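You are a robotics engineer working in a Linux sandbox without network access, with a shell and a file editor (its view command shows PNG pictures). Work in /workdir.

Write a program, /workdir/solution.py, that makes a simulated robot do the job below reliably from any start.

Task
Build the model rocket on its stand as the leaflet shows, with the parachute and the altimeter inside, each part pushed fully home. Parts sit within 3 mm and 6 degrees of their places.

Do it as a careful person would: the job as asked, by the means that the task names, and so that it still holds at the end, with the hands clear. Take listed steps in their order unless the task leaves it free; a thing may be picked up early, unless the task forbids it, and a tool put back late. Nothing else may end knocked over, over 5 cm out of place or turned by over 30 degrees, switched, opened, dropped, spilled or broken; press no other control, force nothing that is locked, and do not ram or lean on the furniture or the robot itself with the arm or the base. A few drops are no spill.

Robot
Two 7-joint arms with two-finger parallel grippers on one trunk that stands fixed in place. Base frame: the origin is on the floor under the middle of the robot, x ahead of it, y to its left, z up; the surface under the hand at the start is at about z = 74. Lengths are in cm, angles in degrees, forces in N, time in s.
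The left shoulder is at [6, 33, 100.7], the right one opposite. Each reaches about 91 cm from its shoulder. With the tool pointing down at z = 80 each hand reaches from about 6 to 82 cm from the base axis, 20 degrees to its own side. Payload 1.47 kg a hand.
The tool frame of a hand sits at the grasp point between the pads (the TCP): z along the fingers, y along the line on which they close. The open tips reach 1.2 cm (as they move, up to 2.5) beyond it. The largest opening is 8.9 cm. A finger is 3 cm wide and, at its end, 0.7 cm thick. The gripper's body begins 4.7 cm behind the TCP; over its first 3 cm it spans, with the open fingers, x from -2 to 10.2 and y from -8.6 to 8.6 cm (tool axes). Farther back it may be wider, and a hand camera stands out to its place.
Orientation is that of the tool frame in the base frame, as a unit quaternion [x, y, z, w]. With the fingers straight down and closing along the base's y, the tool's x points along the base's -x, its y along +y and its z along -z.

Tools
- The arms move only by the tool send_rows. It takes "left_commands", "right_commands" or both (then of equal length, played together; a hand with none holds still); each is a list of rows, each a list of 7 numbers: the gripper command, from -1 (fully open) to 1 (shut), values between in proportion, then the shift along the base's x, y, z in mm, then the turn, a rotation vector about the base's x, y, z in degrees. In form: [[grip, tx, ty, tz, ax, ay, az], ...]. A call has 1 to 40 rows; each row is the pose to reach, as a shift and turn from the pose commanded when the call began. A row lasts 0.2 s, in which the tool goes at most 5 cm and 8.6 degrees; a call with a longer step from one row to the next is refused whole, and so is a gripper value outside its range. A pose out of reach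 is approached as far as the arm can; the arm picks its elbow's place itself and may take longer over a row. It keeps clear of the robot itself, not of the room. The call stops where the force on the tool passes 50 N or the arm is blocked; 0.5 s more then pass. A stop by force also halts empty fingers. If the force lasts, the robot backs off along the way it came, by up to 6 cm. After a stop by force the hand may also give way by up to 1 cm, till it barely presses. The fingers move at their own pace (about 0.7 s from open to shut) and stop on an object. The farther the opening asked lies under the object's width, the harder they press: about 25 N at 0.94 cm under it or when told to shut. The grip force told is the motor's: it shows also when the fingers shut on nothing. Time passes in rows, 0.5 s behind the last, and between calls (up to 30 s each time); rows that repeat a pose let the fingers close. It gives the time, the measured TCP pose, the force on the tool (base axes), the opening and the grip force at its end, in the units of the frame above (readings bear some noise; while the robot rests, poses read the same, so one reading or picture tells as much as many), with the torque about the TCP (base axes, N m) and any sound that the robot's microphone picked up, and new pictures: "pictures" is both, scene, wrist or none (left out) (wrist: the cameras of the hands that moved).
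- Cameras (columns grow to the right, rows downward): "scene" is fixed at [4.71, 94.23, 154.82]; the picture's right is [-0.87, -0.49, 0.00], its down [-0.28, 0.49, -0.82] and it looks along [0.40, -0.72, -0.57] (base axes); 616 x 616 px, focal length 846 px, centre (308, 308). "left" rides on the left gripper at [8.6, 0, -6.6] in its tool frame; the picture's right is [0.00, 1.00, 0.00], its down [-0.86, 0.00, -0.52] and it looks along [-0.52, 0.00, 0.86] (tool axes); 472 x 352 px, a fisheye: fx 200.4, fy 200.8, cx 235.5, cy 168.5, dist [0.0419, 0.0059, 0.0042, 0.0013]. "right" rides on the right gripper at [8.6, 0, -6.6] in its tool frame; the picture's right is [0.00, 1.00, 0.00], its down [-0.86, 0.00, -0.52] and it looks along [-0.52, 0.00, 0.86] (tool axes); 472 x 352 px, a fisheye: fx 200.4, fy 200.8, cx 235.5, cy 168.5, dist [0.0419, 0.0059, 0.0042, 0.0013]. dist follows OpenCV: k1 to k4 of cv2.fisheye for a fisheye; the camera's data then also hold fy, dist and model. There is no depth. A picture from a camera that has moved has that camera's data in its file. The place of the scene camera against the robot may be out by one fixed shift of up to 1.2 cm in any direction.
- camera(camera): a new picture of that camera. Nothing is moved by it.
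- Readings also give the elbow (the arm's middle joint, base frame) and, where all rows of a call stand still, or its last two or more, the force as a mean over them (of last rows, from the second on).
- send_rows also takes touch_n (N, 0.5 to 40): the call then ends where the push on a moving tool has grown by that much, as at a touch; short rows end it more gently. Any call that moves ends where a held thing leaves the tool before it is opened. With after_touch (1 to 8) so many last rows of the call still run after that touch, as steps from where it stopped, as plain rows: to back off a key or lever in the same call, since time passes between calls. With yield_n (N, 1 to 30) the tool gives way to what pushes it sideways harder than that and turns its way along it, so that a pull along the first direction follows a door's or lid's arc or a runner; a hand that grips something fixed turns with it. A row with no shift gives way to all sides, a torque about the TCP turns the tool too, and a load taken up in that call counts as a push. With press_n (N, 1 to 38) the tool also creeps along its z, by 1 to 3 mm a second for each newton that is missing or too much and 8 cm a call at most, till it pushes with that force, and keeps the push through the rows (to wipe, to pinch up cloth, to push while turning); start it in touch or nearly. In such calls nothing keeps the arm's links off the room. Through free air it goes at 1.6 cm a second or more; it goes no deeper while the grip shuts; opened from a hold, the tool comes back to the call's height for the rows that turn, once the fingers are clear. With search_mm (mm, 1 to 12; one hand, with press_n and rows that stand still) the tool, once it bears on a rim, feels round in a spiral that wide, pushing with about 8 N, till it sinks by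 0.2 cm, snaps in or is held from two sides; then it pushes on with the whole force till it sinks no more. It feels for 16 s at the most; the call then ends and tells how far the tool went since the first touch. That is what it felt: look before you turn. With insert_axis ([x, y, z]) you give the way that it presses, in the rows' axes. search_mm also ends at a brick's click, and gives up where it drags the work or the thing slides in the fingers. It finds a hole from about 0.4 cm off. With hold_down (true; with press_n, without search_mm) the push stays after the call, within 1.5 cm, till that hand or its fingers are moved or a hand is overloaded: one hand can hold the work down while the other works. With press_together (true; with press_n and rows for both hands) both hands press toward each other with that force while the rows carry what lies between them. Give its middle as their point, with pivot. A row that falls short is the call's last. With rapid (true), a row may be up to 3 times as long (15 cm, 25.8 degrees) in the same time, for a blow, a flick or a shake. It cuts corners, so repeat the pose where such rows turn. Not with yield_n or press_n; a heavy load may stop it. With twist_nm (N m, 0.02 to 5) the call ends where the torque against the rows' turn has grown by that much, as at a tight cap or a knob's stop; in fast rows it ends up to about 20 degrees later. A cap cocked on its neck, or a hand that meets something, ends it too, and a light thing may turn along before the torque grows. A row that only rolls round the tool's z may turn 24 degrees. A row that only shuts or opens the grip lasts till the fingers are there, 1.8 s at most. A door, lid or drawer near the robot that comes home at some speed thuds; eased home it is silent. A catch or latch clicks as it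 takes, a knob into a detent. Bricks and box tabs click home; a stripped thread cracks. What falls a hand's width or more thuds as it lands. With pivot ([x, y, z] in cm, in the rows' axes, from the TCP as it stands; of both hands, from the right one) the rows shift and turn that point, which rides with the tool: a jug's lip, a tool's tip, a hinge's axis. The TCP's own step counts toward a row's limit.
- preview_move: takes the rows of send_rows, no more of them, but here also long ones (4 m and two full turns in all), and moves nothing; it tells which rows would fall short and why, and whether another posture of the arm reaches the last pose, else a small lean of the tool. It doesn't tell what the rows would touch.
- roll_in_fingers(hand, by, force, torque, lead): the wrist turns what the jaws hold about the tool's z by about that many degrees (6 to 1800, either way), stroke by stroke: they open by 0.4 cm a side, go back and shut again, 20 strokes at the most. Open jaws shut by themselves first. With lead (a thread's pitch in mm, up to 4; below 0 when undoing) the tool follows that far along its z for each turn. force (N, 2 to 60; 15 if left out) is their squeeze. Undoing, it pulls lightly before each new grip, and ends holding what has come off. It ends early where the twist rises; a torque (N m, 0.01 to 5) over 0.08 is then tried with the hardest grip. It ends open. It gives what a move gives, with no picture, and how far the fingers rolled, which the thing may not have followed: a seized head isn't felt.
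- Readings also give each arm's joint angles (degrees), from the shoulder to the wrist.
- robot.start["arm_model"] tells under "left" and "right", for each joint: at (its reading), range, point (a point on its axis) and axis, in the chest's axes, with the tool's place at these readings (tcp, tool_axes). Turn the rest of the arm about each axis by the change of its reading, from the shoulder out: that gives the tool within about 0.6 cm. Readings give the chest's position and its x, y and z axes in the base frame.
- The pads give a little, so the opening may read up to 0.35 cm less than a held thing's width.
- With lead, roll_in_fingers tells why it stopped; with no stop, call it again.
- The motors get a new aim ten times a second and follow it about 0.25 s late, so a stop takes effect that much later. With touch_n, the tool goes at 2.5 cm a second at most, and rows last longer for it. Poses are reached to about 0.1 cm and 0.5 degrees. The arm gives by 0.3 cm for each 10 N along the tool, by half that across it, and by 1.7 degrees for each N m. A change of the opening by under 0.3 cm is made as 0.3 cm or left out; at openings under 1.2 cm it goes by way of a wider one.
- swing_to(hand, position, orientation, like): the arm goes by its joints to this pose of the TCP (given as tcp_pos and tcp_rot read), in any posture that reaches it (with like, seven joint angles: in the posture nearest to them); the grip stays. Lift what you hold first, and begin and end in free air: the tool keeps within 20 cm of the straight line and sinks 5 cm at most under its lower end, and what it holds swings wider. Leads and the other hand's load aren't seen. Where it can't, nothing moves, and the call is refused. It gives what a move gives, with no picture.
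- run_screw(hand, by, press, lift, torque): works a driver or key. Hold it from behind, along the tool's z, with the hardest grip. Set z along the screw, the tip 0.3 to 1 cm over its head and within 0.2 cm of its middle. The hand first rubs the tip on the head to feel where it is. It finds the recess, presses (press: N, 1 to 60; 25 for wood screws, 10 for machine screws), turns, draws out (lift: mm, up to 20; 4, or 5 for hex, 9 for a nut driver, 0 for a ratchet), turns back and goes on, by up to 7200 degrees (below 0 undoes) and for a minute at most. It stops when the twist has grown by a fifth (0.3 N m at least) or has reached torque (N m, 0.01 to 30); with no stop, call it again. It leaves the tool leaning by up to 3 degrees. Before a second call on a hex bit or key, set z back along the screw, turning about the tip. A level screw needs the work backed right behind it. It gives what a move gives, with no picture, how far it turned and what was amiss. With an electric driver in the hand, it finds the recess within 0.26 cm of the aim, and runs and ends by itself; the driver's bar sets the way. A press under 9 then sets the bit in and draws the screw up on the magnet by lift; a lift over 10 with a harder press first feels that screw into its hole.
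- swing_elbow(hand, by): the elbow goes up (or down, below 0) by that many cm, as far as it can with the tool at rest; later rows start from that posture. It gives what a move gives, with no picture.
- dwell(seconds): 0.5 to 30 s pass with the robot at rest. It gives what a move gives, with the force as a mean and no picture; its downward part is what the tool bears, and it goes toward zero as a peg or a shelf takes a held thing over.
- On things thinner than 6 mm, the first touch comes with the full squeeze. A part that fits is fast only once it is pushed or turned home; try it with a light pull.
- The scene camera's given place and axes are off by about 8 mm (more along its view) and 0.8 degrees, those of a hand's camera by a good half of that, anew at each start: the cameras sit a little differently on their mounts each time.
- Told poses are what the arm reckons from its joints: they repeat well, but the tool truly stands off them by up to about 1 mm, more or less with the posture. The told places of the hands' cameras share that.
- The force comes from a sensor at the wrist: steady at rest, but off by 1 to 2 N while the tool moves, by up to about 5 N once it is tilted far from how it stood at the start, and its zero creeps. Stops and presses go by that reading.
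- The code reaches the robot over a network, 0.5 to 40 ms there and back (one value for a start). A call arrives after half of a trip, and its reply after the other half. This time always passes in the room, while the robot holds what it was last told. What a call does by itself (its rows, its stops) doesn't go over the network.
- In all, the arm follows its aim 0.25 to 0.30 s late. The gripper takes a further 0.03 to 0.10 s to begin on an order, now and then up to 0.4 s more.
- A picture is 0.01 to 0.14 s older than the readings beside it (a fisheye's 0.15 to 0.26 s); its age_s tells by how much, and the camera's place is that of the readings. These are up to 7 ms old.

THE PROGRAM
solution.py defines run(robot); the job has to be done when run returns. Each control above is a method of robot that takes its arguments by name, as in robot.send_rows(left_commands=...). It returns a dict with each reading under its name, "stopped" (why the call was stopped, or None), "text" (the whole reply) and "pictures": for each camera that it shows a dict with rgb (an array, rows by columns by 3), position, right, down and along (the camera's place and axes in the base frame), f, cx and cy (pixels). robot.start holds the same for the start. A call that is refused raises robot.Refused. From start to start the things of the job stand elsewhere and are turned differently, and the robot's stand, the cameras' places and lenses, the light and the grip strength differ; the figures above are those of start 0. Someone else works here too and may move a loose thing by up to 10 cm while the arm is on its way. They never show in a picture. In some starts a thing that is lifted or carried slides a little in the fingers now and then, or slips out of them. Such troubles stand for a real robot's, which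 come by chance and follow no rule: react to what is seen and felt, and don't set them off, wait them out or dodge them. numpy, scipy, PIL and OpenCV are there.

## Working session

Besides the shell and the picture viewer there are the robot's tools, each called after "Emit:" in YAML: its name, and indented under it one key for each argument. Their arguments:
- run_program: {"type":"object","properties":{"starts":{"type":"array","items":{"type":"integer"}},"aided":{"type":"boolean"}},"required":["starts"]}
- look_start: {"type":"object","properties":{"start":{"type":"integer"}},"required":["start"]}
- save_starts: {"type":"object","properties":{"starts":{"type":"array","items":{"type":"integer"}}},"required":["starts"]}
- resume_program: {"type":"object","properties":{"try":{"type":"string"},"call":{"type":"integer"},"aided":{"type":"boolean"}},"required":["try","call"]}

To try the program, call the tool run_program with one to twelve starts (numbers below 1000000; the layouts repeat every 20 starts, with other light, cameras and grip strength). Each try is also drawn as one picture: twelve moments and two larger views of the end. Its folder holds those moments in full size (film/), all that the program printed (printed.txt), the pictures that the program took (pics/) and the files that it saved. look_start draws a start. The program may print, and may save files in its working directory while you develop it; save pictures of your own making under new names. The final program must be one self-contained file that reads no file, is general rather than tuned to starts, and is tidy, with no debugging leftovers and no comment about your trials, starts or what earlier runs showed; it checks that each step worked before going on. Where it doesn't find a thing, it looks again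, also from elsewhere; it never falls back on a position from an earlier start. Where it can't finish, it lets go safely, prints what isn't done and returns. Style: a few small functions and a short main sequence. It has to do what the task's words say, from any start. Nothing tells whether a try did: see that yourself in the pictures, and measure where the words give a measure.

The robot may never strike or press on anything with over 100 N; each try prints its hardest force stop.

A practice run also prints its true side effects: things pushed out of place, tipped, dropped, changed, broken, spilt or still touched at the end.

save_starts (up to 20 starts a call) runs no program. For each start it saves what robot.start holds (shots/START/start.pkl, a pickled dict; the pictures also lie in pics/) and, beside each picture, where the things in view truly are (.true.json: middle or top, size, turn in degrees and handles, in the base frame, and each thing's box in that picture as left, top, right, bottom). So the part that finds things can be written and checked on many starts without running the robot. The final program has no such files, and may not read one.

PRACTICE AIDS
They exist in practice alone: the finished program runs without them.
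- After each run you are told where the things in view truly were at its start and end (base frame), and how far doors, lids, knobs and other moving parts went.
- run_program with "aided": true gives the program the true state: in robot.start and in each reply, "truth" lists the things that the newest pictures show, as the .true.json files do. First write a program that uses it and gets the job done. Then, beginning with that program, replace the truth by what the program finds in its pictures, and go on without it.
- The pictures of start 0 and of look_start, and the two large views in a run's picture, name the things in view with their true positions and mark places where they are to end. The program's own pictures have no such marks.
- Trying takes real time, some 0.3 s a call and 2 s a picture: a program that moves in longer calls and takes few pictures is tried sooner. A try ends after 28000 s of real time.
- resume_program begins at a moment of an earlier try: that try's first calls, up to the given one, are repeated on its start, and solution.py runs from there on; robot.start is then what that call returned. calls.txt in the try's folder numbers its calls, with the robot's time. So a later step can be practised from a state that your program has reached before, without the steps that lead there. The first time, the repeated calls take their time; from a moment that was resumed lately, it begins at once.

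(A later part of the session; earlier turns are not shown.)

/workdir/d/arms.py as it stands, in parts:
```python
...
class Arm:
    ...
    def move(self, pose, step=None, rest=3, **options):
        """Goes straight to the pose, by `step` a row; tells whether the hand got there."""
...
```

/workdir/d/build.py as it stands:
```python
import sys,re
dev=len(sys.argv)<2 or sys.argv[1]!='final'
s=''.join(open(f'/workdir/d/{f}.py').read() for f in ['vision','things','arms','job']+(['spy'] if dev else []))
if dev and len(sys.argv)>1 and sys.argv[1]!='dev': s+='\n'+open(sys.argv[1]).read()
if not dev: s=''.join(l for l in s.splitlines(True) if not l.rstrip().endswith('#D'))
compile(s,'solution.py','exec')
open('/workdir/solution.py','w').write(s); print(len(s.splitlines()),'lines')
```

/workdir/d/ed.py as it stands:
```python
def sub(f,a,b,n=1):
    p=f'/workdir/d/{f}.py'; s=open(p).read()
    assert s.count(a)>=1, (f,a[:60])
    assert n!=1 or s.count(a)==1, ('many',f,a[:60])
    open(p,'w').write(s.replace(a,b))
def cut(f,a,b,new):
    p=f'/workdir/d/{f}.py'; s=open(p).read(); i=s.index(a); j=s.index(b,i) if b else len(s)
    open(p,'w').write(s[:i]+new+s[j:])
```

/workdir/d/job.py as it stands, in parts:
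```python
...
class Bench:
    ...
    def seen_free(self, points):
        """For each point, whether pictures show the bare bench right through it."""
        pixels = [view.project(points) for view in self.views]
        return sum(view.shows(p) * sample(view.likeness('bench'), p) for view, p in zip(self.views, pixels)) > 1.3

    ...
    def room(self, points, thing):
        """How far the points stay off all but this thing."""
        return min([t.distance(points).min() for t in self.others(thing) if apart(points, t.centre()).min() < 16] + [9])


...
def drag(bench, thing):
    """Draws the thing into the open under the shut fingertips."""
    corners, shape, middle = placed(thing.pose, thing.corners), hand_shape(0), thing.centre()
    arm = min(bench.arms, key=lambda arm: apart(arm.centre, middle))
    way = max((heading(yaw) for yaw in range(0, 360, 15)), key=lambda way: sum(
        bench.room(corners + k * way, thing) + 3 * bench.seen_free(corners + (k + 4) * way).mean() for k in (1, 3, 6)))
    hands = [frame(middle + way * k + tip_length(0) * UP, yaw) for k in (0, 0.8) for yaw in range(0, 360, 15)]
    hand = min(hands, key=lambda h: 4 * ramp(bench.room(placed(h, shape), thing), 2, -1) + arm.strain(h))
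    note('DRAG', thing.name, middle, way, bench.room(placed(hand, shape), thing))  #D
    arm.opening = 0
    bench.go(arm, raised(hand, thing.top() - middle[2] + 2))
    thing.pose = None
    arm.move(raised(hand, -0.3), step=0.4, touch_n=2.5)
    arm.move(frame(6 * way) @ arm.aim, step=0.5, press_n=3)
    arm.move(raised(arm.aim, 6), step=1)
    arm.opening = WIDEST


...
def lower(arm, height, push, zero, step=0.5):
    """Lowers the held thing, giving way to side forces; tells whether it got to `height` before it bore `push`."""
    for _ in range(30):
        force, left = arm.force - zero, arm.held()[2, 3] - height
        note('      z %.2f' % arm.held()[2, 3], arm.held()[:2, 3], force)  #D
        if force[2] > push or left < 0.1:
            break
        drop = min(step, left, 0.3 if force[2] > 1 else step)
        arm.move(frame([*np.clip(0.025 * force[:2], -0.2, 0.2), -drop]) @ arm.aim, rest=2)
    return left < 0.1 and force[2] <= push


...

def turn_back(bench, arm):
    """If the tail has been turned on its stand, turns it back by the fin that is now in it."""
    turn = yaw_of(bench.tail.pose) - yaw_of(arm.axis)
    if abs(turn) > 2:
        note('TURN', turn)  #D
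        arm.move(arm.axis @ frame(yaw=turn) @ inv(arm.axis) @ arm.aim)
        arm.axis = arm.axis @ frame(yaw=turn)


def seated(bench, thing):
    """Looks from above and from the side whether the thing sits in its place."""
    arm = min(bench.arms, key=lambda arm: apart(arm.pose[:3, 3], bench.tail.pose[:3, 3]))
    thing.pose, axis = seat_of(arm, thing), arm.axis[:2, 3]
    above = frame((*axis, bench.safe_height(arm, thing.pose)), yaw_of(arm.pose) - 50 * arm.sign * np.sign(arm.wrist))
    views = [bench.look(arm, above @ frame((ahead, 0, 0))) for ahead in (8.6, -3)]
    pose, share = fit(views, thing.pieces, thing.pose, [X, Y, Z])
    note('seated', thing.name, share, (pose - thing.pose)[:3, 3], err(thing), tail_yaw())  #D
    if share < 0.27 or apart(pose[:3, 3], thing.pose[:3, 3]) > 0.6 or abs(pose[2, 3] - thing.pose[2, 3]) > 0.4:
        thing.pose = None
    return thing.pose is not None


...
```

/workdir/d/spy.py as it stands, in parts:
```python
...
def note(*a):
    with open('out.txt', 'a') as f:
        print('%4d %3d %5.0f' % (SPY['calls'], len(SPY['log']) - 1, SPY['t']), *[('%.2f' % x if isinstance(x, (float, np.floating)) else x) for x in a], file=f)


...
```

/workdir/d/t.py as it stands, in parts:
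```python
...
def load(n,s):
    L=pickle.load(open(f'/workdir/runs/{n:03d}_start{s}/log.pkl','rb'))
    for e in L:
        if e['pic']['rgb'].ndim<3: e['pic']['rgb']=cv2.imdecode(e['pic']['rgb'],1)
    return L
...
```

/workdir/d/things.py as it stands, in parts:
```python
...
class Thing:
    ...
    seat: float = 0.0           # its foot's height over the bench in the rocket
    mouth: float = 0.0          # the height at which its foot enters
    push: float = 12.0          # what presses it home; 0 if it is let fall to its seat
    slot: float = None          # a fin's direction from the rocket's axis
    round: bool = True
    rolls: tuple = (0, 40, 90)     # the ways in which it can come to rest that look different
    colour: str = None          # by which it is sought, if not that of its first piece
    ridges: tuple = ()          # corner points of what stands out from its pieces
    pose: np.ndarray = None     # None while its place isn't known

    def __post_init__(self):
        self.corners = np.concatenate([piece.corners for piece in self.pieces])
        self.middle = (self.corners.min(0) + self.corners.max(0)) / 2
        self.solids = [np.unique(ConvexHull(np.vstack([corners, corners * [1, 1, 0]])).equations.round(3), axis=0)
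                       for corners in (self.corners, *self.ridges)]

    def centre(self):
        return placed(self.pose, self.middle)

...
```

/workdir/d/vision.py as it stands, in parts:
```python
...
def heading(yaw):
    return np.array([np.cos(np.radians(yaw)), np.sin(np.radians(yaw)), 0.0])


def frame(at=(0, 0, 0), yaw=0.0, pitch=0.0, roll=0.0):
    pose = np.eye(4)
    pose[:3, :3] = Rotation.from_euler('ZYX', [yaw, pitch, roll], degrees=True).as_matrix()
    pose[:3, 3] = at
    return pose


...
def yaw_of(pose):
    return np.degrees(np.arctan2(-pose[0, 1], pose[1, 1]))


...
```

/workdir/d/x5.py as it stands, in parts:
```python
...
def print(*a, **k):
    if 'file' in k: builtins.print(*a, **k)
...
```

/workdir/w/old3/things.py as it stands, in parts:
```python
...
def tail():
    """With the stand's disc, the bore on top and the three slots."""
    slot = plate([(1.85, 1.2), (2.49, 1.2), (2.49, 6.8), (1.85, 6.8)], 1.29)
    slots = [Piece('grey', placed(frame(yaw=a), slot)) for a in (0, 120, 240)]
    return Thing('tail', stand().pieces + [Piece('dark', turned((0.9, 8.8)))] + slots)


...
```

View /workdir/w/m.png

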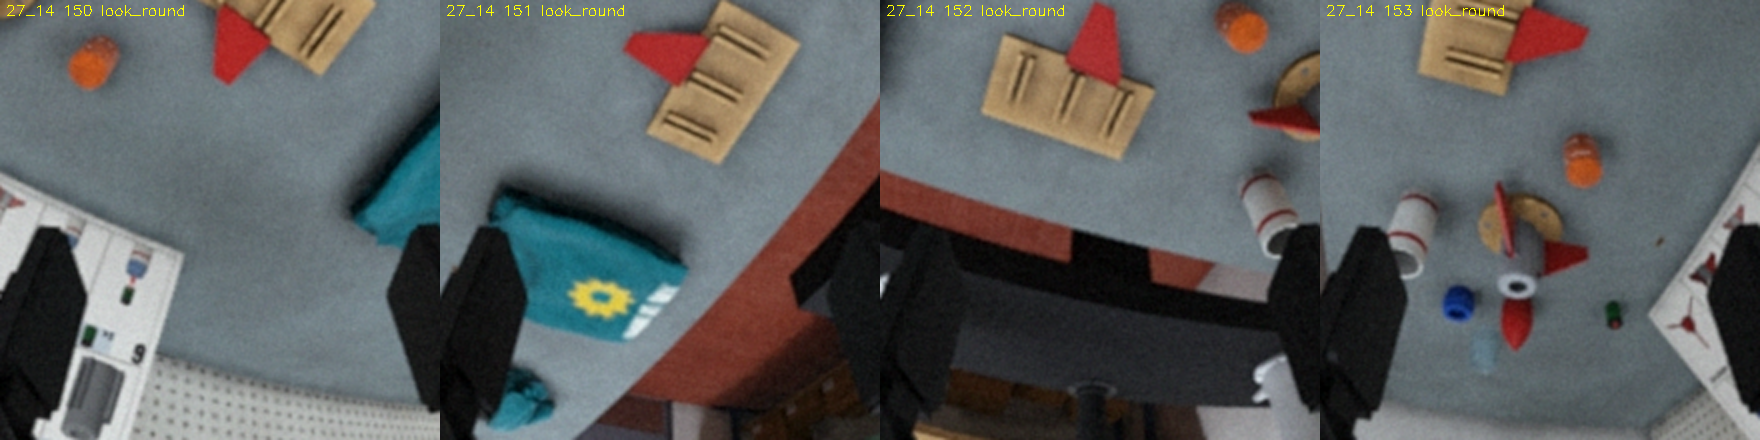

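```bash
cd /workdir; python3 - <<'E'
import sys; sys.path.insert(0,'d')
from ed import *
sub('things',"    pose: np.ndarray = None     # None while its place isn't known\n","    pose: np.ndarray = None     # None while its place isn't known\n    dragged: tuple = (0, 0, 0)  # the way in which it was last drawn over the bench\n")
sub('job',"""    way = max((heading(yaw) for yaw in range(0, 360, 15)), key=lambda way: sum(
        bench.room(corners + k * way, thing) + 3 * bench.seen_free(corners + (k + 4) * way).mean() for k in (1, 3, 6)))
""","""    ways = [heading(yaw) for yaw in range(0, 360, 15) if heading(yaw) @ thing.dragged < 0.3]
    way = thing.dragged = max(ways, key=lambda way: sum(
        bench.room(corners + k * way, thing) + 3 * bench.seen_free(corners + (k + 4) * way).mean() for k in (1, 3, 6)))
""")
sub('job','"""Draws the thing into the open under the shut fingertips."""','"""Draws the thing into the open under the shut fingertips, and not the same way twice."""')
cut('job','def turn_back','def seated','''def turn_back(bench, arm):
    """If the tail has been turned on its stand, turns it back by the fin that is now in it, play and all."""
    turn, hand = yaw_of(bench.tail.pose) - yaw_of(arm.axis), inv(arm.axis) @ arm.aim
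    if abs(turn) > 2:
        note('TURN', turn)  #D
        arm.move(arm.axis @ frame(yaw=turn + 2 * np.sign(turn)) @ hand)
        arm.axis = arm.axis @ frame(yaw=turn)
        arm.move(arm.axis @ hand)


''')
E
python3 d/build.py
```

```text
1161 lines
```

Emit:
run_program:
  starts: [25,26,30,31,32,33]
  aided: true

```text
start 25: the program ran to its end; ended at 713 s after 476 calls; force stops 0; side effects: none; picture: runs/028_start25/film.png
truly, at the start (base frame, cm): rocket fin middle [37.8, 19.9, 77.3], turned -24.0 degrees; rocket fin middle [36.0, 15.8, 77.3], turned -24.0 degrees; rocket fin middle [34.1, 11.7, 77.3], turned -24.0 degrees; white body tube middle [62.2, 2.9, 78.5], turned -92.0 degrees; packed parachute middle [46.0, -16.0, 76.4], turned 142.0 degrees; blue coupler middle [48.9, 11.0, 75.7], turned 131.0 degrees; rocket altimeter middle [42.7, -5.3, 75.7], turned -92.0 degrees; clear payload tube middle [35.4, -16.5, 76.8], turned -89.0 degrees; red nose cone middle [52.1, 18.4, 77.8], turned 26.0 degrees; rocket tail middle [48.1, -1.0, 79.0], turned -90.0 degrees; fin holder middle [35.9, 15.9, 74.9], turned -114.0 degrees; folded teal t-shirt middle [43.8, 49.8, 77.1], turned -89.0 degrees; folded teal t-shirt middle [44.1, 50.2, 75.0], turned -91.0 degrees; rocket leaflet middle [78.2, -3.3, 87.3], turned -91.0 degrees
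truly, at the end (base frame, cm): rocket fin middle [45.5, -5.3, 78.2], turned -118.0 degrees; rocket fin middle [45.2, 3.1, 78.2], turned 122.0 degrees; rocket fin middle [52.6, -0.8, 78.2], turned 2.0 degrees; white body tube middle [47.8, -1.0, 85.3], turned -107.0 degrees; blue coupler middle [47.8, -1.0, 90.3], turned 135.0 degrees; rocket altimeter middle [47.8, -1.0, 92.7], turned -79.0 degrees; clear payload tube middle [47.8, -0.9, 93.8], turned -79.0 degrees; red nose cone middle [47.8, -0.9, 99.2], turned 4.0 degrees; folded teal t-shirt middle [43.8, 49.8, 77.1], turned -89.0 degrees; folded teal t-shirt middle [44.1, 50.2, 75.0], turned -91.0 degrees
The rocket is built.

start 26: the program ran to its end; ended at 897 s after 573 calls; force stops 1, the hardest at 50 N; side effects: none; picture: runs/028_start26/film.png
truly, at the start (base frame, cm): rocket fin middle [37.7, 22.4, 77.3], turned 0.0 degrees; rocket fin middle [37.7, 17.9, 77.3], turned 0.0 degrees; rocket fin middle [37.7, 13.4, 77.3], turned 0.0 degrees; white body tube middle [45.9, -10.7, 78.5], turned -55.0 degrees; packed parachute middle [58.0, -2.4, 76.4], turned -27.0 degrees; blue coupler middle [61.5, -23.3, 75.7], turned 88.0 degrees; rocket altimeter middle [27.7, 20.4, 75.7], turned 138.0 degrees; clear payload tube middle [32.5, -13.3, 76.8], turned 37.0 degrees; red nose cone middle [39.3, 31.7, 77.8], turned 44.0 degrees; rocket tail middle [48.1, -1.0, 79.0], turned -90.0 degrees; folded teal t-shirt middle [43.8, 49.8, 77.1], turned -89.0 degrees; folded teal t-shirt middle [44.1, 50.2, 75.0], turned -91.0 degrees; rocket leaflet middle [74.1, 6.9, 87.3], turned -92.0 degrees; fin holder middle [37.6, 17.9, 74.9], turned -90.0 degrees
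truly, at the end (base frame, cm): rocket fin middle [45.2, -5.1, 78.2], turned -122.0 degrees; rocket fin middle [45.5, 3.2, 78.2], turned 118.0 degrees; rocket fin middle [52.6, -1.4, 78.2], turned -5.0 degrees; white body tube middle [47.8, -1.1, 85.3], turned -58.0 degrees; blue coupler middle [47.7, -1.1, 90.3], turned 111.0 degrees; rocket altimeter middle [47.7, -1.1, 92.7], turned 83.0 degrees; clear payload tube middle [47.7, -1.1, 93.8], turned 46.0 degrees; red nose cone middle [47.7, -1.1, 99.2], turned 4.0 degrees; folded teal t-shirt middle [43.8, 49.8, 77.1], turned -89.0 degrees; folded teal t-shirt middle [44.1, 50.2, 75.0], turned -91.0 degrees
Trouble: the right arm met something
The rocket is built.

start 30: the program ran to its end; ended at 713 s after 479 calls; force stops 0; side effects: none; picture: runs/028_start30/film.png
truly, at the start (base frame, cm): rocket fin middle [38.5, 0.6, 77.3], turned 2.0 degrees; rocket fin middle [38.6, -3.9, 77.3], turned 2.0 degrees; rocket fin middle [38.8, -8.4, 77.3], turned 2.0 degrees; white body tube middle [53.3, -1.0, 78.5], turned -84.0 degrees; packed parachute middle [53.1, -20.6, 76.4], turned 26.0 degrees; blue coupler middle [46.1, -26.4, 75.7], turned -115.0 degrees; rocket altimeter middle [55.2, -10.3, 75.7], turned 171.0 degrees; clear payload tube middle [39.9, -33.9, 76.8], turned -121.0 degrees; red nose cone middle [30.8, 19.6, 77.8], turned 46.0 degrees; rocket tail middle [48.1, -11.0, 79.0], turned -90.0 degrees; fin holder middle [38.5, -3.9, 74.9], turned -88.0 degrees; folded teal t-shirt middle [43.8, 39.8, 77.1], turned -89.0 degrees; folded teal t-shirt middle [44.1, 40.2, 75.0], turned -91.0 degrees
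truly, at the end (base frame, cm): rocket fin middle [45.5, -15.2, 78.2], turned -118.0 degrees; rocket fin middle [45.2, -6.9, 78.2], turned 122.0 degrees; rocket fin middle [52.6, -10.8, 78.2], turned 2.0 degrees; white body tube middle [47.8, -10.9, 85.3], turned -102.0 degrees; blue coupler middle [47.7, -10.9, 90.3], turned -92.0 degrees; rocket altimeter middle [47.8, -10.9, 92.7], turned 166.0 degrees; clear payload tube middle [47.7, -10.9, 93.8], turned -92.0 degrees; red nose cone middle [47.7, -10.9, 99.2], turned -1.0 degrees; folded teal t-shirt middle [43.8, 39.8, 77.1], turned -89.0 degrees; folded teal t-shirt middle [44.1, 40.2, 75.0], turned -91.0 degrees
The rocket is built.

start 31: the program ran to its end; ended at 710 s after 468 calls; force stops 0; side effects: none; picture: runs/028_start31/film.png
truly, at the start (base frame, cm): rocket fin middle [36.5, 16.0, 77.3], turned 31.0 degrees; rocket fin middle [38.8, 12.1, 77.3], turned 31.0 degrees; rocket fin middle [41.1, 8.2, 77.3], turned 31.0 degrees; white body tube middle [67.0, 10.0, 78.5], turned 172.0 degrees; packed parachute middle [54.2, 8.7, 76.4], turned 103.0 degrees; blue coupler middle [57.3, -16.3, 75.7], turned -55.0 degrees; rocket altimeter middle [55.3, -4.9, 75.7], turned 132.0 degrees; clear payload tube middle [35.8, -28.5, 76.8], turned -108.0 degrees; red nose cone middle [50.9, 20.3, 77.8], turned 159.0 degrees; rocket tail middle [48.1, -6.0, 79.0], turned -90.0 degrees; fin holder middle [38.7, 12.1, 74.9], turned -59.0 degrees; folded teal t-shirt middle [43.8, 44.8, 77.1], turned -89.0 degrees
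truly, at the end (base frame, cm): rocket fin middle [45.4, -10.1, 78.2], turned -120.0 degrees; rocket fin middle [45.3, -1.8, 78.2], turned 120.0 degrees; rocket fin middle [52.6, -5.9, 78.2], turned 0.0 degrees; white body tube middle [47.8, -5.9, 85.3], turned 157.0 degrees; blue coupler middle [47.7, -5.9, 90.3], turned -48.0 degrees; rocket altimeter middle [47.7, -6.0, 92.7], turned 141.0 degrees; clear payload tube middle [47.7, -5.9, 93.8], turned -75.0 degrees; red nose cone middle [47.7, -5.8, 99.2], turned 127.0 degrees; folded teal t-shirt middle [43.8, 44.8, 77.1], turned -89.0 degrees; folded teal t-shirt middle [44.1, 45.2, 75.0], turned -91.0 degrees
The rocket is built.

start 32: the program ran to its end; ended at 826 s after 525 calls; force stops 0; side effects: none; picture: runs/028_start32/film.png
truly, at the start (base frame, cm): rocket fin middle [26.3, 24.2, 77.3], turned 36.0 degrees; rocket fin middle [28.9, 20.5, 77.3], turned 36.0 degrees; rocket fin middle [31.5, 16.9, 77.3], turned 36.0 degrees; white body tube middle [50.6, -11.4, 78.5], turned -65.0 degrees; packed parachute middle [31.5, -12.9, 76.4], turned 175.0 degrees; blue coupler middle [29.3, -34.4, 75.7], turned -173.0 degrees; rocket altimeter middle [51.6, 8.6, 75.7], turned 127.0 degrees; clear payload tube middle [33.7, 0.1, 76.8], turned -51.0 degrees; red nose cone middle [42.2, 13.7, 77.8], turned -2.0 degrees; rocket tail middle [43.1, -1.0, 79.0], turned -90.0 degrees; rocket leaflet middle [71.7, 5.6, 87.3], turned -87.0 degrees; fin holder middle [28.8, 20.5, 74.9], turned -54.0 degrees; folded teal t-shirt middle [38.8, 49.8, 77.1], turned -89.0 degrees; folded teal t-shirt middle [39.1, 50.2, 75.0], turned -91.0 degrees
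truly, at the end (base frame, cm): rocket fin middle [40.4, -5.2, 78.2], turned -119.0 degrees; rocket fin middle [40.4, 3.2, 78.2], turned 121.0 degrees; rocket fin middle [47.6, -1.0, 78.2], turned 1.0 degrees; white body tube middle [42.8, -1.0, 85.3], turned -52.0 degrees; blue coupler middle [42.9, -1.0, 90.3], turned -123.0 degrees; rocket altimeter middle [42.9, -1.1, 92.7], turned 127.0 degrees; clear payload tube middle [42.9, -1.0, 93.8], turned -57.0 degrees; red nose cone middle [42.8, -1.0, 99.2], turned -10.0 degrees; folded teal t-shirt middle [38.8, 49.8, 77.1], turned -89.0 degrees; folded teal t-shirt middle [39.1, 50.2, 75.0], turned -91.0 degrees
Trouble: the altimeter is not where it was
The rocket is built.

start 33: the program ran to its end; ended at 855 s after 548 calls; force stops 0; side effects: none; picture: runs/028_start33/film.png
truly, at the start (base frame, cm): rocket fin middle [39.0, 13.2, 77.3], turned 11.0 degrees; rocket fin middle [39.9, 8.8, 77.3], turned 11.0 degrees; rocket fin middle [40.8, 4.4, 77.3], turned 11.0 degrees; white body tube middle [64.1, 4.5, 78.5], turned 19.0 degrees; packed parachute middle [41.2, -12.0, 76.4], turned 4.0 degrees; blue coupler middle [47.0, -29.6, 75.7], turned -48.0 degrees; rocket altimeter middle [46.0, -2.2, 75.7], turned 84.0 degrees; clear payload tube middle [53.5, -19.0, 76.8], turned 65.0 degrees; red nose cone middle [61.9, -7.5, 77.8], turned 91.0 degrees; rocket tail middle [48.1, -11.0, 79.0], turned -90.0 degrees; folded teal t-shirt middle [43.8, 39.8, 77.1], turned -89.0 degrees; fin holder middle [39.8, 8.8, 74.9], turned -79.0 degrees; folded teal t-shirt middle [44.1, 40.2, 75.0], turned -91.0 degrees
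truly, at the end (base frame, cm): rocket fin middle [45.4, -15.1, 78.2], turned -120.0 degrees; rocket fin middle [45.4, -6.7, 78.2], turned 120.0 degrees; rocket fin middle [52.7, -10.9, 78.2], turned 0.0 degrees; white body tube middle [47.9, -10.9, 85.3], turned -3.0 degrees; packed parachute middle [48.1, -10.8, 85.2], turned -11.0 degrees; blue coupler middle [47.8, -10.9, 90.3], turned -21.0 degrees; rocket altimeter middle [47.8, -10.9, 92.7], turned 71.0 degrees; clear payload tube middle [47.8, -11.0, 93.8], turned 78.0 degrees; red nose cone middle [47.7, -11.0, 99.2], turned 76.0 degrees; folded teal t-shirt middle [43.8, 39.8, 77.1], turned -89.0 degrees; folded teal t-shirt middle [44.1, 40.2, 75.0], turned -91.0 degrees
Trouble: the clear tube is not where it was
The rocket is built.
```

```bash
cd /workdir; python3 -W ignore d/s.py 28 | head -60; grep -n -B14 -A4 'met something' runs/028_start26/out.txt | cut -c1-200 | head -60
```

```text
== 028_start25
 476  70  nose ce left | END []
== 028_start26
 468  65  clear  right | entered clear tube right 6 [0.26 0.25]
 469  65  clear  right | TROUBLE the right arm met something
 573  81  nose ce left | END []
== 028_start30
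 479  70  nose ce left | END []
== 028_start31
 468  70  nose ce left | END []
== 028_start32
 371  56  altimer left | confirm altimeter 0.00 [ 0. -0. 0.] err [-3.6 6.13 -0.05] true [55.2, 2.4, 75.7] tilt 0/0
 371  56  altimer left | TROUBLE the altimeter is not where it was
 380  58  altimer left | seated altimeter 0.30 [-0.08 0.01 -1.03] err [-12.44 -3.41 16.95] true [55.2, 2.4, 75.7] tilt 0/0 [1.0]
 418  68  altimer left | seek altimeter err [-0.05 -0.06 -0.05] true [55.2, 2.4, 75.7] tilt 0/0
 525  83  nose ce left | END []
== 028_start33
 127  28  clear  right | confirm clear tube 0.00 [0. 0. 0.] err [8.75 2.73 0. ] true [44.9, -21.7, 76.8] tilt 0/0
 127  28  clear  right | TROUBLE the clear tube is not where it was
 167  38  clear  right | seek clear tube err [0.15 0. 0.06] true [44.9, -21.7, 76.8] tilt 0/0
 548  83  nose c right | END []
203- 456  65   712       z 92.48 [47.56 -1.29] [ 0.4 -0.1 -0.2]
204- 457  65   713       z 92.13 [47.6  -1.28] [0.3 0.1 0.2]
205- 458  65   714       z 92.09 [47.66 -1.2 ] [-0.1 -0.1  4.8]
206- 460  65   717       z 92.38 [48.13 -1.41] [0.1 0.1 0.1]
207- 461  65   718       z 92.15 [48.17 -1.43] [ 0.  -0.2  0.1]
208- 462  65   720       z 92.09 [48.18 -1.36] [-0.5 -0.8  4.5]
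209- 464  65   722       z 92.39 [47.98 -0.89] [0.1 0.  0. ]
210- 465  65   724       z 92.13 [48.   -0.91] [ 0.   0.2 -0.1]
211- 466  65   725       z 91.81 [47.97 -0.88] [ 0.1 -0.1  0. ]
212- 467  65   726       z 91.52 [47.98 -0.88] [ 0.2 -0.1 -0.1]
213- 468  65   727       z 91.31 [47.99 -0.92] [ 0.4  0.1 -0.1]
214- 468  65   727 entered clear tube right 6 [0.26 0.25]
215- 468  65   727       z 91.31 [47.99 -0.92] [ 0.4  0.1 -0.1]
216- 469  65   728    >> send_rows ['stops so far: 1, the hardest at 50 N', 'stopped in row 3 (right hand): the force on the tool passed its limit at 50 N (the readings are from after the stop); the c
217: 469  65   728 TROUBLE the right arm met something
218- 469  65   728 aside clear tube [ 38.07 -12.49  74.  ] 180.00
219- 470  65   730    >> send_rows ['stops so far: 1, the hardest at 50 N']
220- 471  65   732    >> send_rows ['stops so far: 1, the hardest at 50 N']
221- 472  65   736    >> send_rows ['stops so far: 1, the hardest at 50 N']
```

```bash
cd /workdir; sed -n 170,262p runs/028_start26/out.txt | grep -v 'stops so far: 1, the hardest at 50 N.\]' | cut -c1-230; grep -E 'axis|seated fin|TURN|entered fin|home' runs/028_start26/out.txt | head -14 | cut -c1-200; sed -n '/^469/p' runs/028_start26/calls.txt | cut -c1-900
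```

```text
 398  59   629    touch [ 0.    0.   -0.01] [0.1 0.5 0.9]
 400  60   631    in hand altimeter 0.68 [ 0.05 -0.09  0.  ] gap 2.16 TRUE [ 0.23 -0.03  0.05] tilt 0
 400  60   631    mouth 0.74 [-0.01 -0.13]
 404  60   636       z 92.40 [47.68 -1.05] [ 0.1 -0.1 -0.1]
 405  60   638       z 92.10 [47.68 -1.06] [ 0.2 -0.4  0.2]
 406  60   639       z 91.79 [47.7  -1.06] [ 0.3 -0.1  0.1]
 407  60   640       z 91.46 [47.69 -1.07] [ 0.4  0.  -0.1]
 408  60   641       z 91.28 [47.68 -1.09] [ 0.2 -0.2  0. ]
 408  60   641 entered altimeter left 0 [0.05 0.05]
 408  60   641       z 91.28 [47.68 -1.09] [ 0.2 -0.2  0. ]
 409  60   642       z 90.99 [47.72 -1.1 ] [-0.2  0.4  3.8]
 410  60   644       z 90.98 [47.73 -1.11] [-0.6  0.9  8.6]
 410  60   644 home -0.02 [-0.6  0.9  8.6]
 419  62   656 seated altimeter 0.52 [-0.   -0.12  0.12] err [-0.09  0.1  -0.05] true [47.8, -1.1, 92.7] tilt 0/0 [-1.0]
 422  62   660 grasp clear tube right yaw -174.93 up 1.00 rel 1.00 cost 0.31 room 5.39
 425  63   665    confirm clear tube 0.86 [-0.06  0.07  0.  ] err [ 0.07 -0.16  0.  ] true [32.5, -13.3, 76.8] tilt 0/0
 428  64   670    confirm clear tube 0.49 [0.03 0.   0.  ] err [ 0.09 -0.16  0.  ] true [32.5, -13.3, 76.8] tilt 0/0
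 429  64   672    shut 4.24 [1.2 0.1 1.2]
 434  64   684    touch [0.   0.   0.04] [ 1.2 -0.1  1.2]
 436  65   686    in hand clear tube 0.33 [0.1  0.12 0.  ] gap 4.24 TRUE [-0.09 -0.04  0.02] tilt 0
 436  65   686    mouth 0.46 [-0.08 -0.08]
 438  65   689       z 92.39 [47.77 -1.22] [0.1 0.  0.3]
 439  65   690       z 92.10 [47.8 -1.2] [0.  0.  1.4]
 440  65   691       z 92.09 [47.85 -1.11] [ 0.  -0.1  5.2]
 442  65   694       z 92.41 [47.87 -1.48] [0.1 0.1 0.1]
 443  65   695       z 92.11 [47.88 -1.45] [-0.1  0.   0.6]
 444  65   696       z 92.08 [47.91 -1.38] [-0.9 -0.5  5.4]
 446  65   699       z 92.39 [47.71 -0.99] [0.2 0.1 0.4]
 447  65   700       z 92.11 [47.73 -0.98] [0.3 0.2 0.7]
 448  65   702       z 92.08 [47.8 -0.9] [ 0.1 -0.4  4.9]
 452  65   707       z 92.47 [48.1  -1.17] [0.5 0.1 0. ]
 453  65   708       z 92.10 [48.1  -1.18] [ 0.5 -0.1  0.2]
 454  65   709       z 92.08 [48.12 -1.07] [-0.1 -0.5  5. ]
 456  65   712       z 92.48 [47.56 -1.29] [ 0.4 -0.1 -0.2]
 457  65   713       z 92.13 [47.6  -1.28] [0.3 0.1 0.2]
 458  65   714       z 92.09 [47.66 -1.2 ] [-0.1 -0.1  4.8]
 460  65   717       z 92.38 [48.13 -1.41] [0.1 0.1 0.1]
 461  65   718       z 92.15 [48.17 -1.43] [ 0.  -0.2  0.1]
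 462  65   720       z 92.09 [48.18 -1.36] [-0.5 -0.8  4.5]
 464  65   722       z 92.39 [47.98 -0.89] [0.1 0.  0. ]
 465  65   724       z 92.13 [48.   -0.91] [ 0.   0.2 -0.1]
 466  65   725       z 91.81 [47.97 -0.88] [ 0.1 -0.1  0. ]
 467  65   726       z 91.52 [47.98 -0.88] [ 0.2 -0.1 -0.1]
 468  65   727       z 91.31 [47.99 -0.92] [ 0.4  0.1 -0.1]
 468  65   727 entered clear tube right 6 [0.26 0.25]
 468  65   727       z 91.31 [47.99 -0.92] [ 0.4  0.1 -0.1]
 469  65   728    >> send_rows ['stops so far: 1, the hardest at 50 N', 'stopped in row 3 (right hand): the force on the tool passed its limit at 50 N (the readings are from after the stop); the commanded pose is now the measured 
 469  65   728 TROUBLE the right arm met something
 469  65   728 aside clear tube [ 38.07 -12.49  74.  ] 180.00
 473  65   739    >> send_rows ['stops so far: 1, the hardest at 50 N', "stopped in row 15 (right hand): the force on the tool changed by as much as was asked; the commanded pose now lies on the row's line, as far along as the too
 473  65   739    touch [0.   0.   0.05] [ 1.5 -0.1  0.8]
 499  71   782    stock clear tube 0.51 err [ 0.34  0.15 -0.  ] true [37.7, -12.6, 76.8] tilt 0/0
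 499  71   782    stock nose cone 0.94 err [-0.13 -0.05  0.08] true [39.3, 31.7, 77.8] tilt 0/0
 502  71   788 grasp clear tube right yaw -135.11 up 1.00 rel 1.00 cost 0.25 room 2.40
 505  72   792    confirm clear tube 0.83 [-0.45  0.03 -0.  ] err [ 0.   -0.14 -0.  ] true [37.7, -12.6, 76.8] tilt 0/0
 508  73   797    confirm clear tube 0.75 [-0.    0.02 -0.  ] err [-0.01 -0.13 -0.  ] true [37.7, -12.6, 76.8] tilt 0/0
 509  73   799    shut 4.29 [ 2.1 -0.4  0.9]
 514  73   810    >> send_rows ['stops so far: 1, the hardest at 50 N', "stopped in row 15 (right hand): the force on the tool changed by as much as was asked; the commanded pose now lies on the row's line, as far along as the too
 514  73   810    touch [0. 0. 0.] [ 1.5 -0.1  1.7]
 136  30   235    axis 0.72 [-0.01 -0.01] -0.10 [0.0]
 150  30   260 entered fin 1 left 0 [-0.09 -0.08]
 160  30   271 home 0.11 [-1.4  1.7  7.7]
 170  32   284 seated fin 1 0.70 [-0.21 -0.08  0.06] err [0.03 0.09 0.  ] true [52.6, -1.1, 78.2] tilt 0/1 [-1.0]
 186  35   311    axis 0.62 [0.02 0.04] -0.77 [-1.0]
 200  35   334 entered fin 2 right 0 [0.   0.04]
 210  35   346 home 0.12 [-1.1 -1.4  8.8]
 220  37   360 seated fin 2 0.61 [ 0.11 -0.06  0.19] err [ 0.05 -0.14  0.  ] true [45.4, 3.3, 78.2] tilt 0/1 [-2.0]
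 236  40   385    axis 0.66 [-0.01 -0.07] -1.45 [-2.0]
 249  40   409 entered fin 3 left 0 [-0.04 -0.02]
 259  40   420 home 0.10 [-1.3  1.3  6.9]
 269  42   434 seated fin 3 0.73 [-0.    0.09  0.07] err [-0.06 -0.1   0.  ] true [45.2, -5.1, 78.2] tilt 0/1 [-2.0]
 299  45   479 home -0.02 [-2.7 -1.3 15.2]
 374  55   590 home -0.02 [-2.1 -1.6 16.1]
469 728.5 s send_rows
```

```bash
cd /workdir; grep -l 'passed its limit' runs/*/out.txt; python3 - <<'E'
import pickle
L=pickle.load(open('/workdir/runs/028_start26/log.pkl','rb'))
last=None
for e in L[30:]:
    ts=[t for t in e['truth'] or [] if t['name']=='rocket fin' and t['centre'][0]>50]+[t for t in e['truth'] or [] if 'tail' in t['name']]
    s=[(t['name'][-4:],t['centre'],t['yaw'],t['tilt']) for t in ts]
    if s!=last: print(e['tag'],e['call'],e['todo'][:1],s)
    last=s
E
```

```text
runs/018_start2/out.txt
runs/028_start26/out.txt
30 line_up_fin 136 ['fin 1'] [('tail', [48.1, -1.0, 79.0], -90.0, 0)]
31 seated 167 ['fin 1'] [(' fin', [52.6, -1.1, 78.2], 0.0, 1), ('tail', [48.1, -1.1, 79.0], -91.0, 0)]
35 line_up_fin 186 ['fin 2'] [(' fin', [52.1, -8.5, 88.9], 120.0, 0), (' fin', [52.6, -1.1, 78.2], 0.0, 1), ('tail', [48.1, -1.1, 79.0], -91.0, 0)]
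36 seated 217 ['fin 2'] [(' fin', [52.6, -1.1, 78.2], -2.0, 1), ('tail', [48.1, -1.0, 79.0], -92.0, 0)]
40 line_up_fin 236 ['fin 3'] [(' fin', [51.9, 6.3, 88.9], -120.0, 0), (' fin', [52.6, -1.1, 78.2], -2.0, 1), ('tail', [48.1, -1.0, 79.0], -92.0, 0)]
41 seated 266 ['fin 3'] [(' fin', [52.6, -1.2, 78.2], -2.0, 1), ('tail', [48.1, -1.1, 79.0], -92.0, 0)]
46 seated 305 ['body tube'] [(' fin', [52.7, -1.1, 78.2], -1.0, 1), ('tail', [48.1, -1.0, 79.0], -91.0, 0)]
56 seated 380 ['coupler'] [(' fin', [52.6, -1.1, 78.2], -1.0, 1), ('tail', [48.1, -1.1, 79.0], -91.0, 0)]
66 survey 480 ['clear tube'] [(' fin', [52.6, -1.4, 78.2], -5.0, 1), ('tail', [48.0, -1.1, 79.0], -92.0, 0)]
75 seated 532 ['clear tube'] [(' fin', [52.6, -1.4, 78.2], -5.0, 1), ('tail', [48.1, -1.1, 79.0], -92.0, 0)]
```

```bash
cd /workdir; python3 - <<'E'
import sys; sys.path.insert(0,'d')
from ed import *
sub('job',"-drop]) @ arm.aim, rest=2)","-drop]) @ arm.aim, step=0.18, rest=2)")
E
python3 d/build.py; grep -B6 -A2 'passed its limit' runs/018_start2/out.txt | cut -c1-200 | head -20
```

```text
1161 lines
 327  56   505    >> send_rows ['stops so far: 3']
 328  56   507    >> send_rows ['stops so far: 3']
 329  56   509    >> send_rows ['stops so far: 3']
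 330  56   512    >> send_rows ['stops so far: 3']
 331  56   514    >> send_rows ['stops so far: 3']
 332  56   514    >> send_rows ['right hand out of reach, approached as far as the arm can: row 1 (row 1: the arm is stretched; short by 0.6 cm and 7.0 degrees)', 'stops so far: 4', "stopped in row 1 
 333  56   517    >> send_rows ['stops so far: 5, the hardest at 168 N', 'stopped in row 1 (right hand): the force on the tool passed its limit at 168 N (the readings are from after the stop); the com
 334  56   519    >> send_rows ['stops so far: 6, the hardest at 168 N', "stopped in row 2 (right hand): the arm was blocked (arm near the robot's body); the commanded pose is now the measured one"]
 334  56   519 END ['parachute', 'coupler', 'altimeter', 'clear tube', 'nose cone']
```

Emit:
run_program:
  starts: [34,35,36,37,38,39]
  aided: true

```text
start 34: the program ran to its end; ended at 1133 s after 685 calls; force stops 0; side effects: none; picture: runs/029_start34/film.png
truly, at the start (base frame, cm): rocket fin middle [45.3, 26.9, 77.3], turned -2.0 degrees; rocket fin middle [45.2, 22.4, 77.3], turned -2.0 degrees; rocket fin middle [45.1, 17.9, 77.3], turned -2.0 degrees; white body tube middle [41.5, -0.8, 78.5], turned -45.0 degrees; packed parachute middle [56.0, 10.6, 76.4], turned 149.0 degrees; blue coupler middle [47.9, -15.8, 75.7], turned 133.0 degrees; rocket altimeter middle [68.6, -13.1, 75.7], turned 27.0 degrees; clear payload tube middle [61.9, -4.8, 76.8], turned -19.0 degrees; red nose cone middle [55.7, -15.3, 77.8], turned 56.0 degrees; rocket tail middle [53.1, -1.0, 79.0], turned -90.0 degrees; fin holder middle [45.1, 22.4, 74.9], turned -92.0 degrees; folded teal t-shirt middle [48.8, 49.8, 77.1], turned -89.0 degrees;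 folded teal t-shirt middle [49.1, 50.2, 75.0], turned -91.0 degrees
truly, at the end (base frame, cm): rocket fin middle [50.5, -5.3, 78.2], turned -118.0 degrees; rocket fin middle [50.2, 3.1, 78.2], turned 122.0 degrees; rocket fin middle [57.6, -0.9, 78.2], turned 2.0 degrees; white body tube middle [52.8, -1.0, 85.3], turned -64.0 degrees; packed parachute middle [52.6, -0.8, 85.2], turned 130.0 degrees; blue coupler middle [52.7, -1.0, 90.3], turned 114.0 degrees; rocket altimeter middle [52.6, -1.0, 92.7], turned 43.0 degrees; clear payload tube middle [52.7, -1.1, 93.8], turned -54.0 degrees; red nose cone middle [52.7, -1.1, 99.2], turned 66.0 degrees; folded teal t-shirt middle [48.8, 49.8, 77.1], turned -89.0 degrees; folded teal t-shirt middle [49.1, 50.2, 75.0], turned -91.0 degrees
Trouble: the fin 2 slipped out of the fingers
Trouble: the coupler slipped out of the fingers
The rocket is built.

start 35: the program ran to its end; ended at 741 s after 475 calls; force stops 0; side effects: none; picture: runs/029_start35/film.png
truly, at the start (base frame, cm): rocket fin middle [42.5, 18.8, 77.3], turned 28.0 degrees; rocket fin middle [44.6, 14.9, 77.3], turned 28.0 degrees; rocket fin middle [46.7, 10.9, 77.3], turned 28.0 degrees; white body tube middle [58.0, 4.0, 78.5], turned -40.0 degrees; packed parachute middle [46.8, -29.9, 76.4], turned -77.0 degrees; blue coupler middle [49.9, -9.3, 75.7], turned 53.0 degrees; rocket altimeter middle [45.8, -17.7, 75.7], turned -128.0 degrees; clear payload tube middle [33.3, -6.0, 76.8], turned 114.0 degrees; red nose cone middle [42.0, 32.1, 77.8], turned -146.0 degrees; fin holder middle [44.5, 14.8, 74.9], turned -62.0 degrees; rocket tail middle [48.1, -1.0, 79.0], turned -90.0 degrees; folded teal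 t-shirt middle [43.8, 49.8, 77.1], turned -89.0 degrees; rocket leaflet middle [74.2, -2.7, 87.3], turned -91.0 degrees; folded teal t-shirt middle [44.1, 50.2, 75.0], turned -91.0 degrees
truly, at the end (base frame, cm): rocket fin middle [45.4, -5.2, 78.2], turned -119.0 degrees; rocket fin middle [45.3, 3.1, 78.2], turned 121.0 degrees; rocket fin middle [52.6, -1.0, 78.2], turned 1.0 degrees; white body tube middle [47.8, -1.0, 85.3], turned -67.0 degrees; blue coupler middle [47.7, -1.0, 90.3], turned -4.0 degrees; rocket altimeter middle [47.8, -1.0, 92.7], turned -112.0 degrees; clear payload tube middle [47.7, -0.9, 93.8], turned 99.0 degrees; red nose cone middle [47.7, -0.9, 99.2], turned -178.0 degrees; folded teal t-shirt middle [43.8, 49.8, 77.1], turned -89.0 degrees; folded teal t-shirt middle [44.1, 50.2, 75.0], turned -91.0 degrees
The rocket is built.

start 36: the program ran to its end; ended at 1118 s after 664 calls; force stops 0; side effects: none; picture: runs/029_start36/film.png
truly, at the start (base frame, cm): rocket fin middle [34.3, 16.8, 77.3], turned 29.0 degrees; rocket fin middle [36.5, 12.8, 77.3], turned 29.0 degrees; rocket fin middle [38.6, 8.9, 77.3], turned 29.0 degrees; white body tube middle [34.4, -3.1, 78.5], turned 17.0 degrees; packed parachute middle [42.6, -22.7, 76.4], turned 116.0 degrees; blue coupler middle [36.6, -31.9, 75.7], turned 92.0 degrees; rocket altimeter middle [53.9, -3.0, 75.7], turned 22.0 degrees; clear payload tube middle [55.7, -12.4, 76.8], turned 66.0 degrees; red nose cone middle [64.9, 11.7, 77.8], turned -87.0 degrees; fin holder middle [36.4, 12.8, 74.9], turned -61.0 degrees; rocket tail middle [48.1, -11.0, 79.0], turned -90.0 degrees; folded teal t-shirt middle [43.8, 39.8, 77.1], turned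 -89.0 degrees; folded teal t-shirt middle [44.1, 40.2, 75.0], turned -91.0 degrees; rocket leaflet middle [72.8, -19.4, 87.3], turned -91.0 degrees
truly, at the end (base frame, cm): rocket fin middle [45.4, -15.2, 78.2], turned -120.0 degrees; rocket fin middle [45.4, -6.8, 78.2], turned 120.0 degrees; rocket fin middle [52.7, -11.1, 78.2], turned 0.0 degrees; white body tube middle [47.8, -11.1, 85.3], turned 55.0 degrees; blue coupler middle [47.7, -11.1, 90.3], turned 119.0 degrees; rocket altimeter middle [47.8, -11.1, 92.7], turned 23.0 degrees; clear payload tube middle [47.7, -11.0, 93.8], turned 86.0 degrees; red nose cone middle [47.7, -11.0, 99.2], turned -117.0 degrees; folded teal t-shirt middle [43.8, 39.8, 77.1], turned -89.0 degrees; folded teal t-shirt middle [44.1, 40.2, 75.0], turned -91.0 degrees
Trouble: the clear tube is not where it was
Trouble: the body tube slipped out of the fingers
The rocket is built.

start 37: the program ran to its end; ended at 841 s after 531 calls; force stops 0; side effects: none; picture: runs/029_start37/film.png
truly, at the start (base frame, cm): rocket fin middle [34.7, 5.4, 77.3], turned -10.0 degrees; rocket fin middle [33.9, 1.0, 77.3], turned -10.0 degrees; rocket fin middle [33.1, -3.4, 77.3], turned -10.0 degrees; white body tube middle [39.7, -28.0, 78.5], turned -123.0 degrees; packed parachute middle [50.4, -12.1, 76.4], turned 15.0 degrees; blue coupler middle [24.0, -34.2, 75.7], turned -44.0 degrees; rocket altimeter middle [46.6, -37.2, 75.7], turned -115.0 degrees; clear payload tube middle [51.0, -25.6, 76.8], turned -146.0 degrees; red nose cone middle [56.4, -4.0, 77.8], turned -165.0 degrees; rocket tail middle [43.1, -16.0, 79.0], turned -90.0 degrees; fin holder middle [33.8, 1.0, 74.9], turned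 -100.0 degrees; folded teal t-shirt middle [38.8, 34.8, 77.1], turned -89.0 degrees; rocket leaflet middle [74.7, -22.4, 87.3], turned -89.0 degrees; folded teal t-shirt middle [39.1, 35.2, 75.0], turned -91.0 degrees
truly, at the end (base frame, cm): rocket fin middle [40.4, -20.1, 78.2], turned -120.0 degrees; rocket fin middle [40.5, -11.8, 78.2], turned 120.0 degrees; rocket fin middle [47.7, -16.0, 78.2], turned 0.0 degrees; white body tube middle [42.8, -16.0, 85.3], turned -99.0 degrees; blue coupler middle [42.8, -16.0, 90.3], turned -56.0 degrees; rocket altimeter middle [42.8, -16.0, 92.7], turned -84.0 degrees; clear payload tube middle [42.8, -16.1, 93.8], turned -125.0 degrees; red nose cone middle [42.8, -16.1, 99.2], turned 176.0 degrees; folded teal t-shirt middle [38.8, 34.8, 77.1], turned -89.0 degrees; folded teal t-shirt middle [39.1, 35.2, 75.0], turned -91.0 degrees; rocket tail middle [43.1, -16.0, 79.0], turned -90.0 degrees
Trouble: the nose cone slipped out of the fingers
The rocket is built.

start 38: the program ran to its end; ended at 754 s after 471 calls; force stops 0; side effects: none; picture: runs/029_start38/film.png
truly, at the start (base frame, cm): rocket fin middle [32.8, 20.5, 77.3], turned 13.0 degrees; rocket fin middle [33.9, 16.1, 77.3], turned 13.0 degrees; rocket fin middle [34.9, 11.7, 77.3], turned 13.0 degrees; white body tube middle [47.5, -11.2, 78.5], turned -38.0 degrees; packed parachute middle [46.8, -20.8, 76.4], turned -13.0 degrees; blue coupler middle [60.6, -4.6, 75.7], turned -53.0 degrees; rocket altimeter middle [60.3, -15.2, 75.7], turned -103.0 degrees; clear payload tube middle [29.7, -11.5, 76.8], turned 103.0 degrees; red nose cone middle [57.1, 25.7, 77.8], turned 165.0 degrees; rocket tail middle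 [48.1, -1.0, 79.0], turned -90.0 degrees; fin holder middle [33.8, 16.1, 74.9], turned -77.0 degrees; folded teal t-shirt middle [43.8, 49.8, 77.1], turned -89.0 degrees; folded teal t-shirt middle [44.1, 50.2, 75.0], turned -91.0 degrees
truly, at the end (base frame, cm): rocket fin middle [45.4, -5.2, 78.2], turned -119.0 degrees; rocket fin middle [45.3, 3.2, 78.2], turned 121.0 degrees; rocket fin middle [52.6, -0.8, 78.2], turned 1.0 degrees; white body tube middle [47.7, -0.9, 85.3], turned -11.0 degrees; blue coupler middle [47.7, -1.0, 90.3], turned -31.0 degrees; rocket altimeter middle [47.6, -1.0, 92.7], turned -86.0 degrees; clear payload tube middle [47.7, -0.9, 93.8], turned 132.0 degrees; red nose cone middle [47.7, -0.9, 99.2], turned 129.0 degrees; folded teal t-shirt middle [43.8, 49.8, 77.1], turned -89.0 degrees; folded teal t-shirt middle [44.1, 50.2, 75.0], turned -91.0 degrees
The rocket is built.

start 39: the program ran to its end; ended at 1120 s after 677 calls; force stops 0; side effects: none; picture: runs/029_start39/film.png
truly, at the start (base frame, cm): rocket fin middle [46.8, 27.3, 77.3], turned -3.0 degrees; rocket fin middle [46.6, 22.8, 77.3], turned -3.0 degrees; rocket fin middle [46.3, 18.3, 77.3], turned -3.0 degrees; white body tube middle [57.4, -33.1, 78.5], turned -27.0 degrees; packed parachute middle [59.7, 7.9, 76.4], turned -15.0 degrees; blue coupler middle [35.3, -18.7, 75.7], turned 68.0 degrees; rocket altimeter middle [46.1, 6.9, 75.7], turned -18.0 degrees; clear payload tube middle [57.7, -16.0, 76.8], turned 170.0 degrees; red nose cone middle [49.8, -14.4, 77.8], turned 7.0 degrees; rocket tail middle [53.1, -1.0, 79.0], turned -90.0 degrees; fin holder middle [46.5, 22.8, 74.9], turned -93.0 degrees
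truly, at the end (base frame, cm): rocket fin middle [50.5, -5.2, 78.2], turned -119.0 degrees; rocket fin middle [50.4, 3.2, 78.2], turned 121.0 degrees; rocket fin middle [57.7, -0.9, 78.2], turned 1.0 degrees; white body tube middle [52.8, -1.0, 85.3], turned 8.0 degrees; blue coupler middle [52.8, -1.0, 90.3], turned 172.0 degrees; rocket altimeter middle [52.8, -0.9, 92.7], turned -25.0 degrees; clear payload tube middle [52.8, -1.0, 93.8], turned 177.0 degrees; red nose cone middle [52.7, -1.0, 99.2], turned 21.0 degrees; folded teal t-shirt middle [48.8, 49.8, 77.1], turned -89.0 degrees; folded teal t-shirt middle [49.1, 50.2, 75.0], turned -91.0 degrees
Trouble: the coupler slipped out of the fingers
Trouble: the coupler slipped out of the fingers
Trouble: the coupler slipped out of the fingers
The rocket is built.
```

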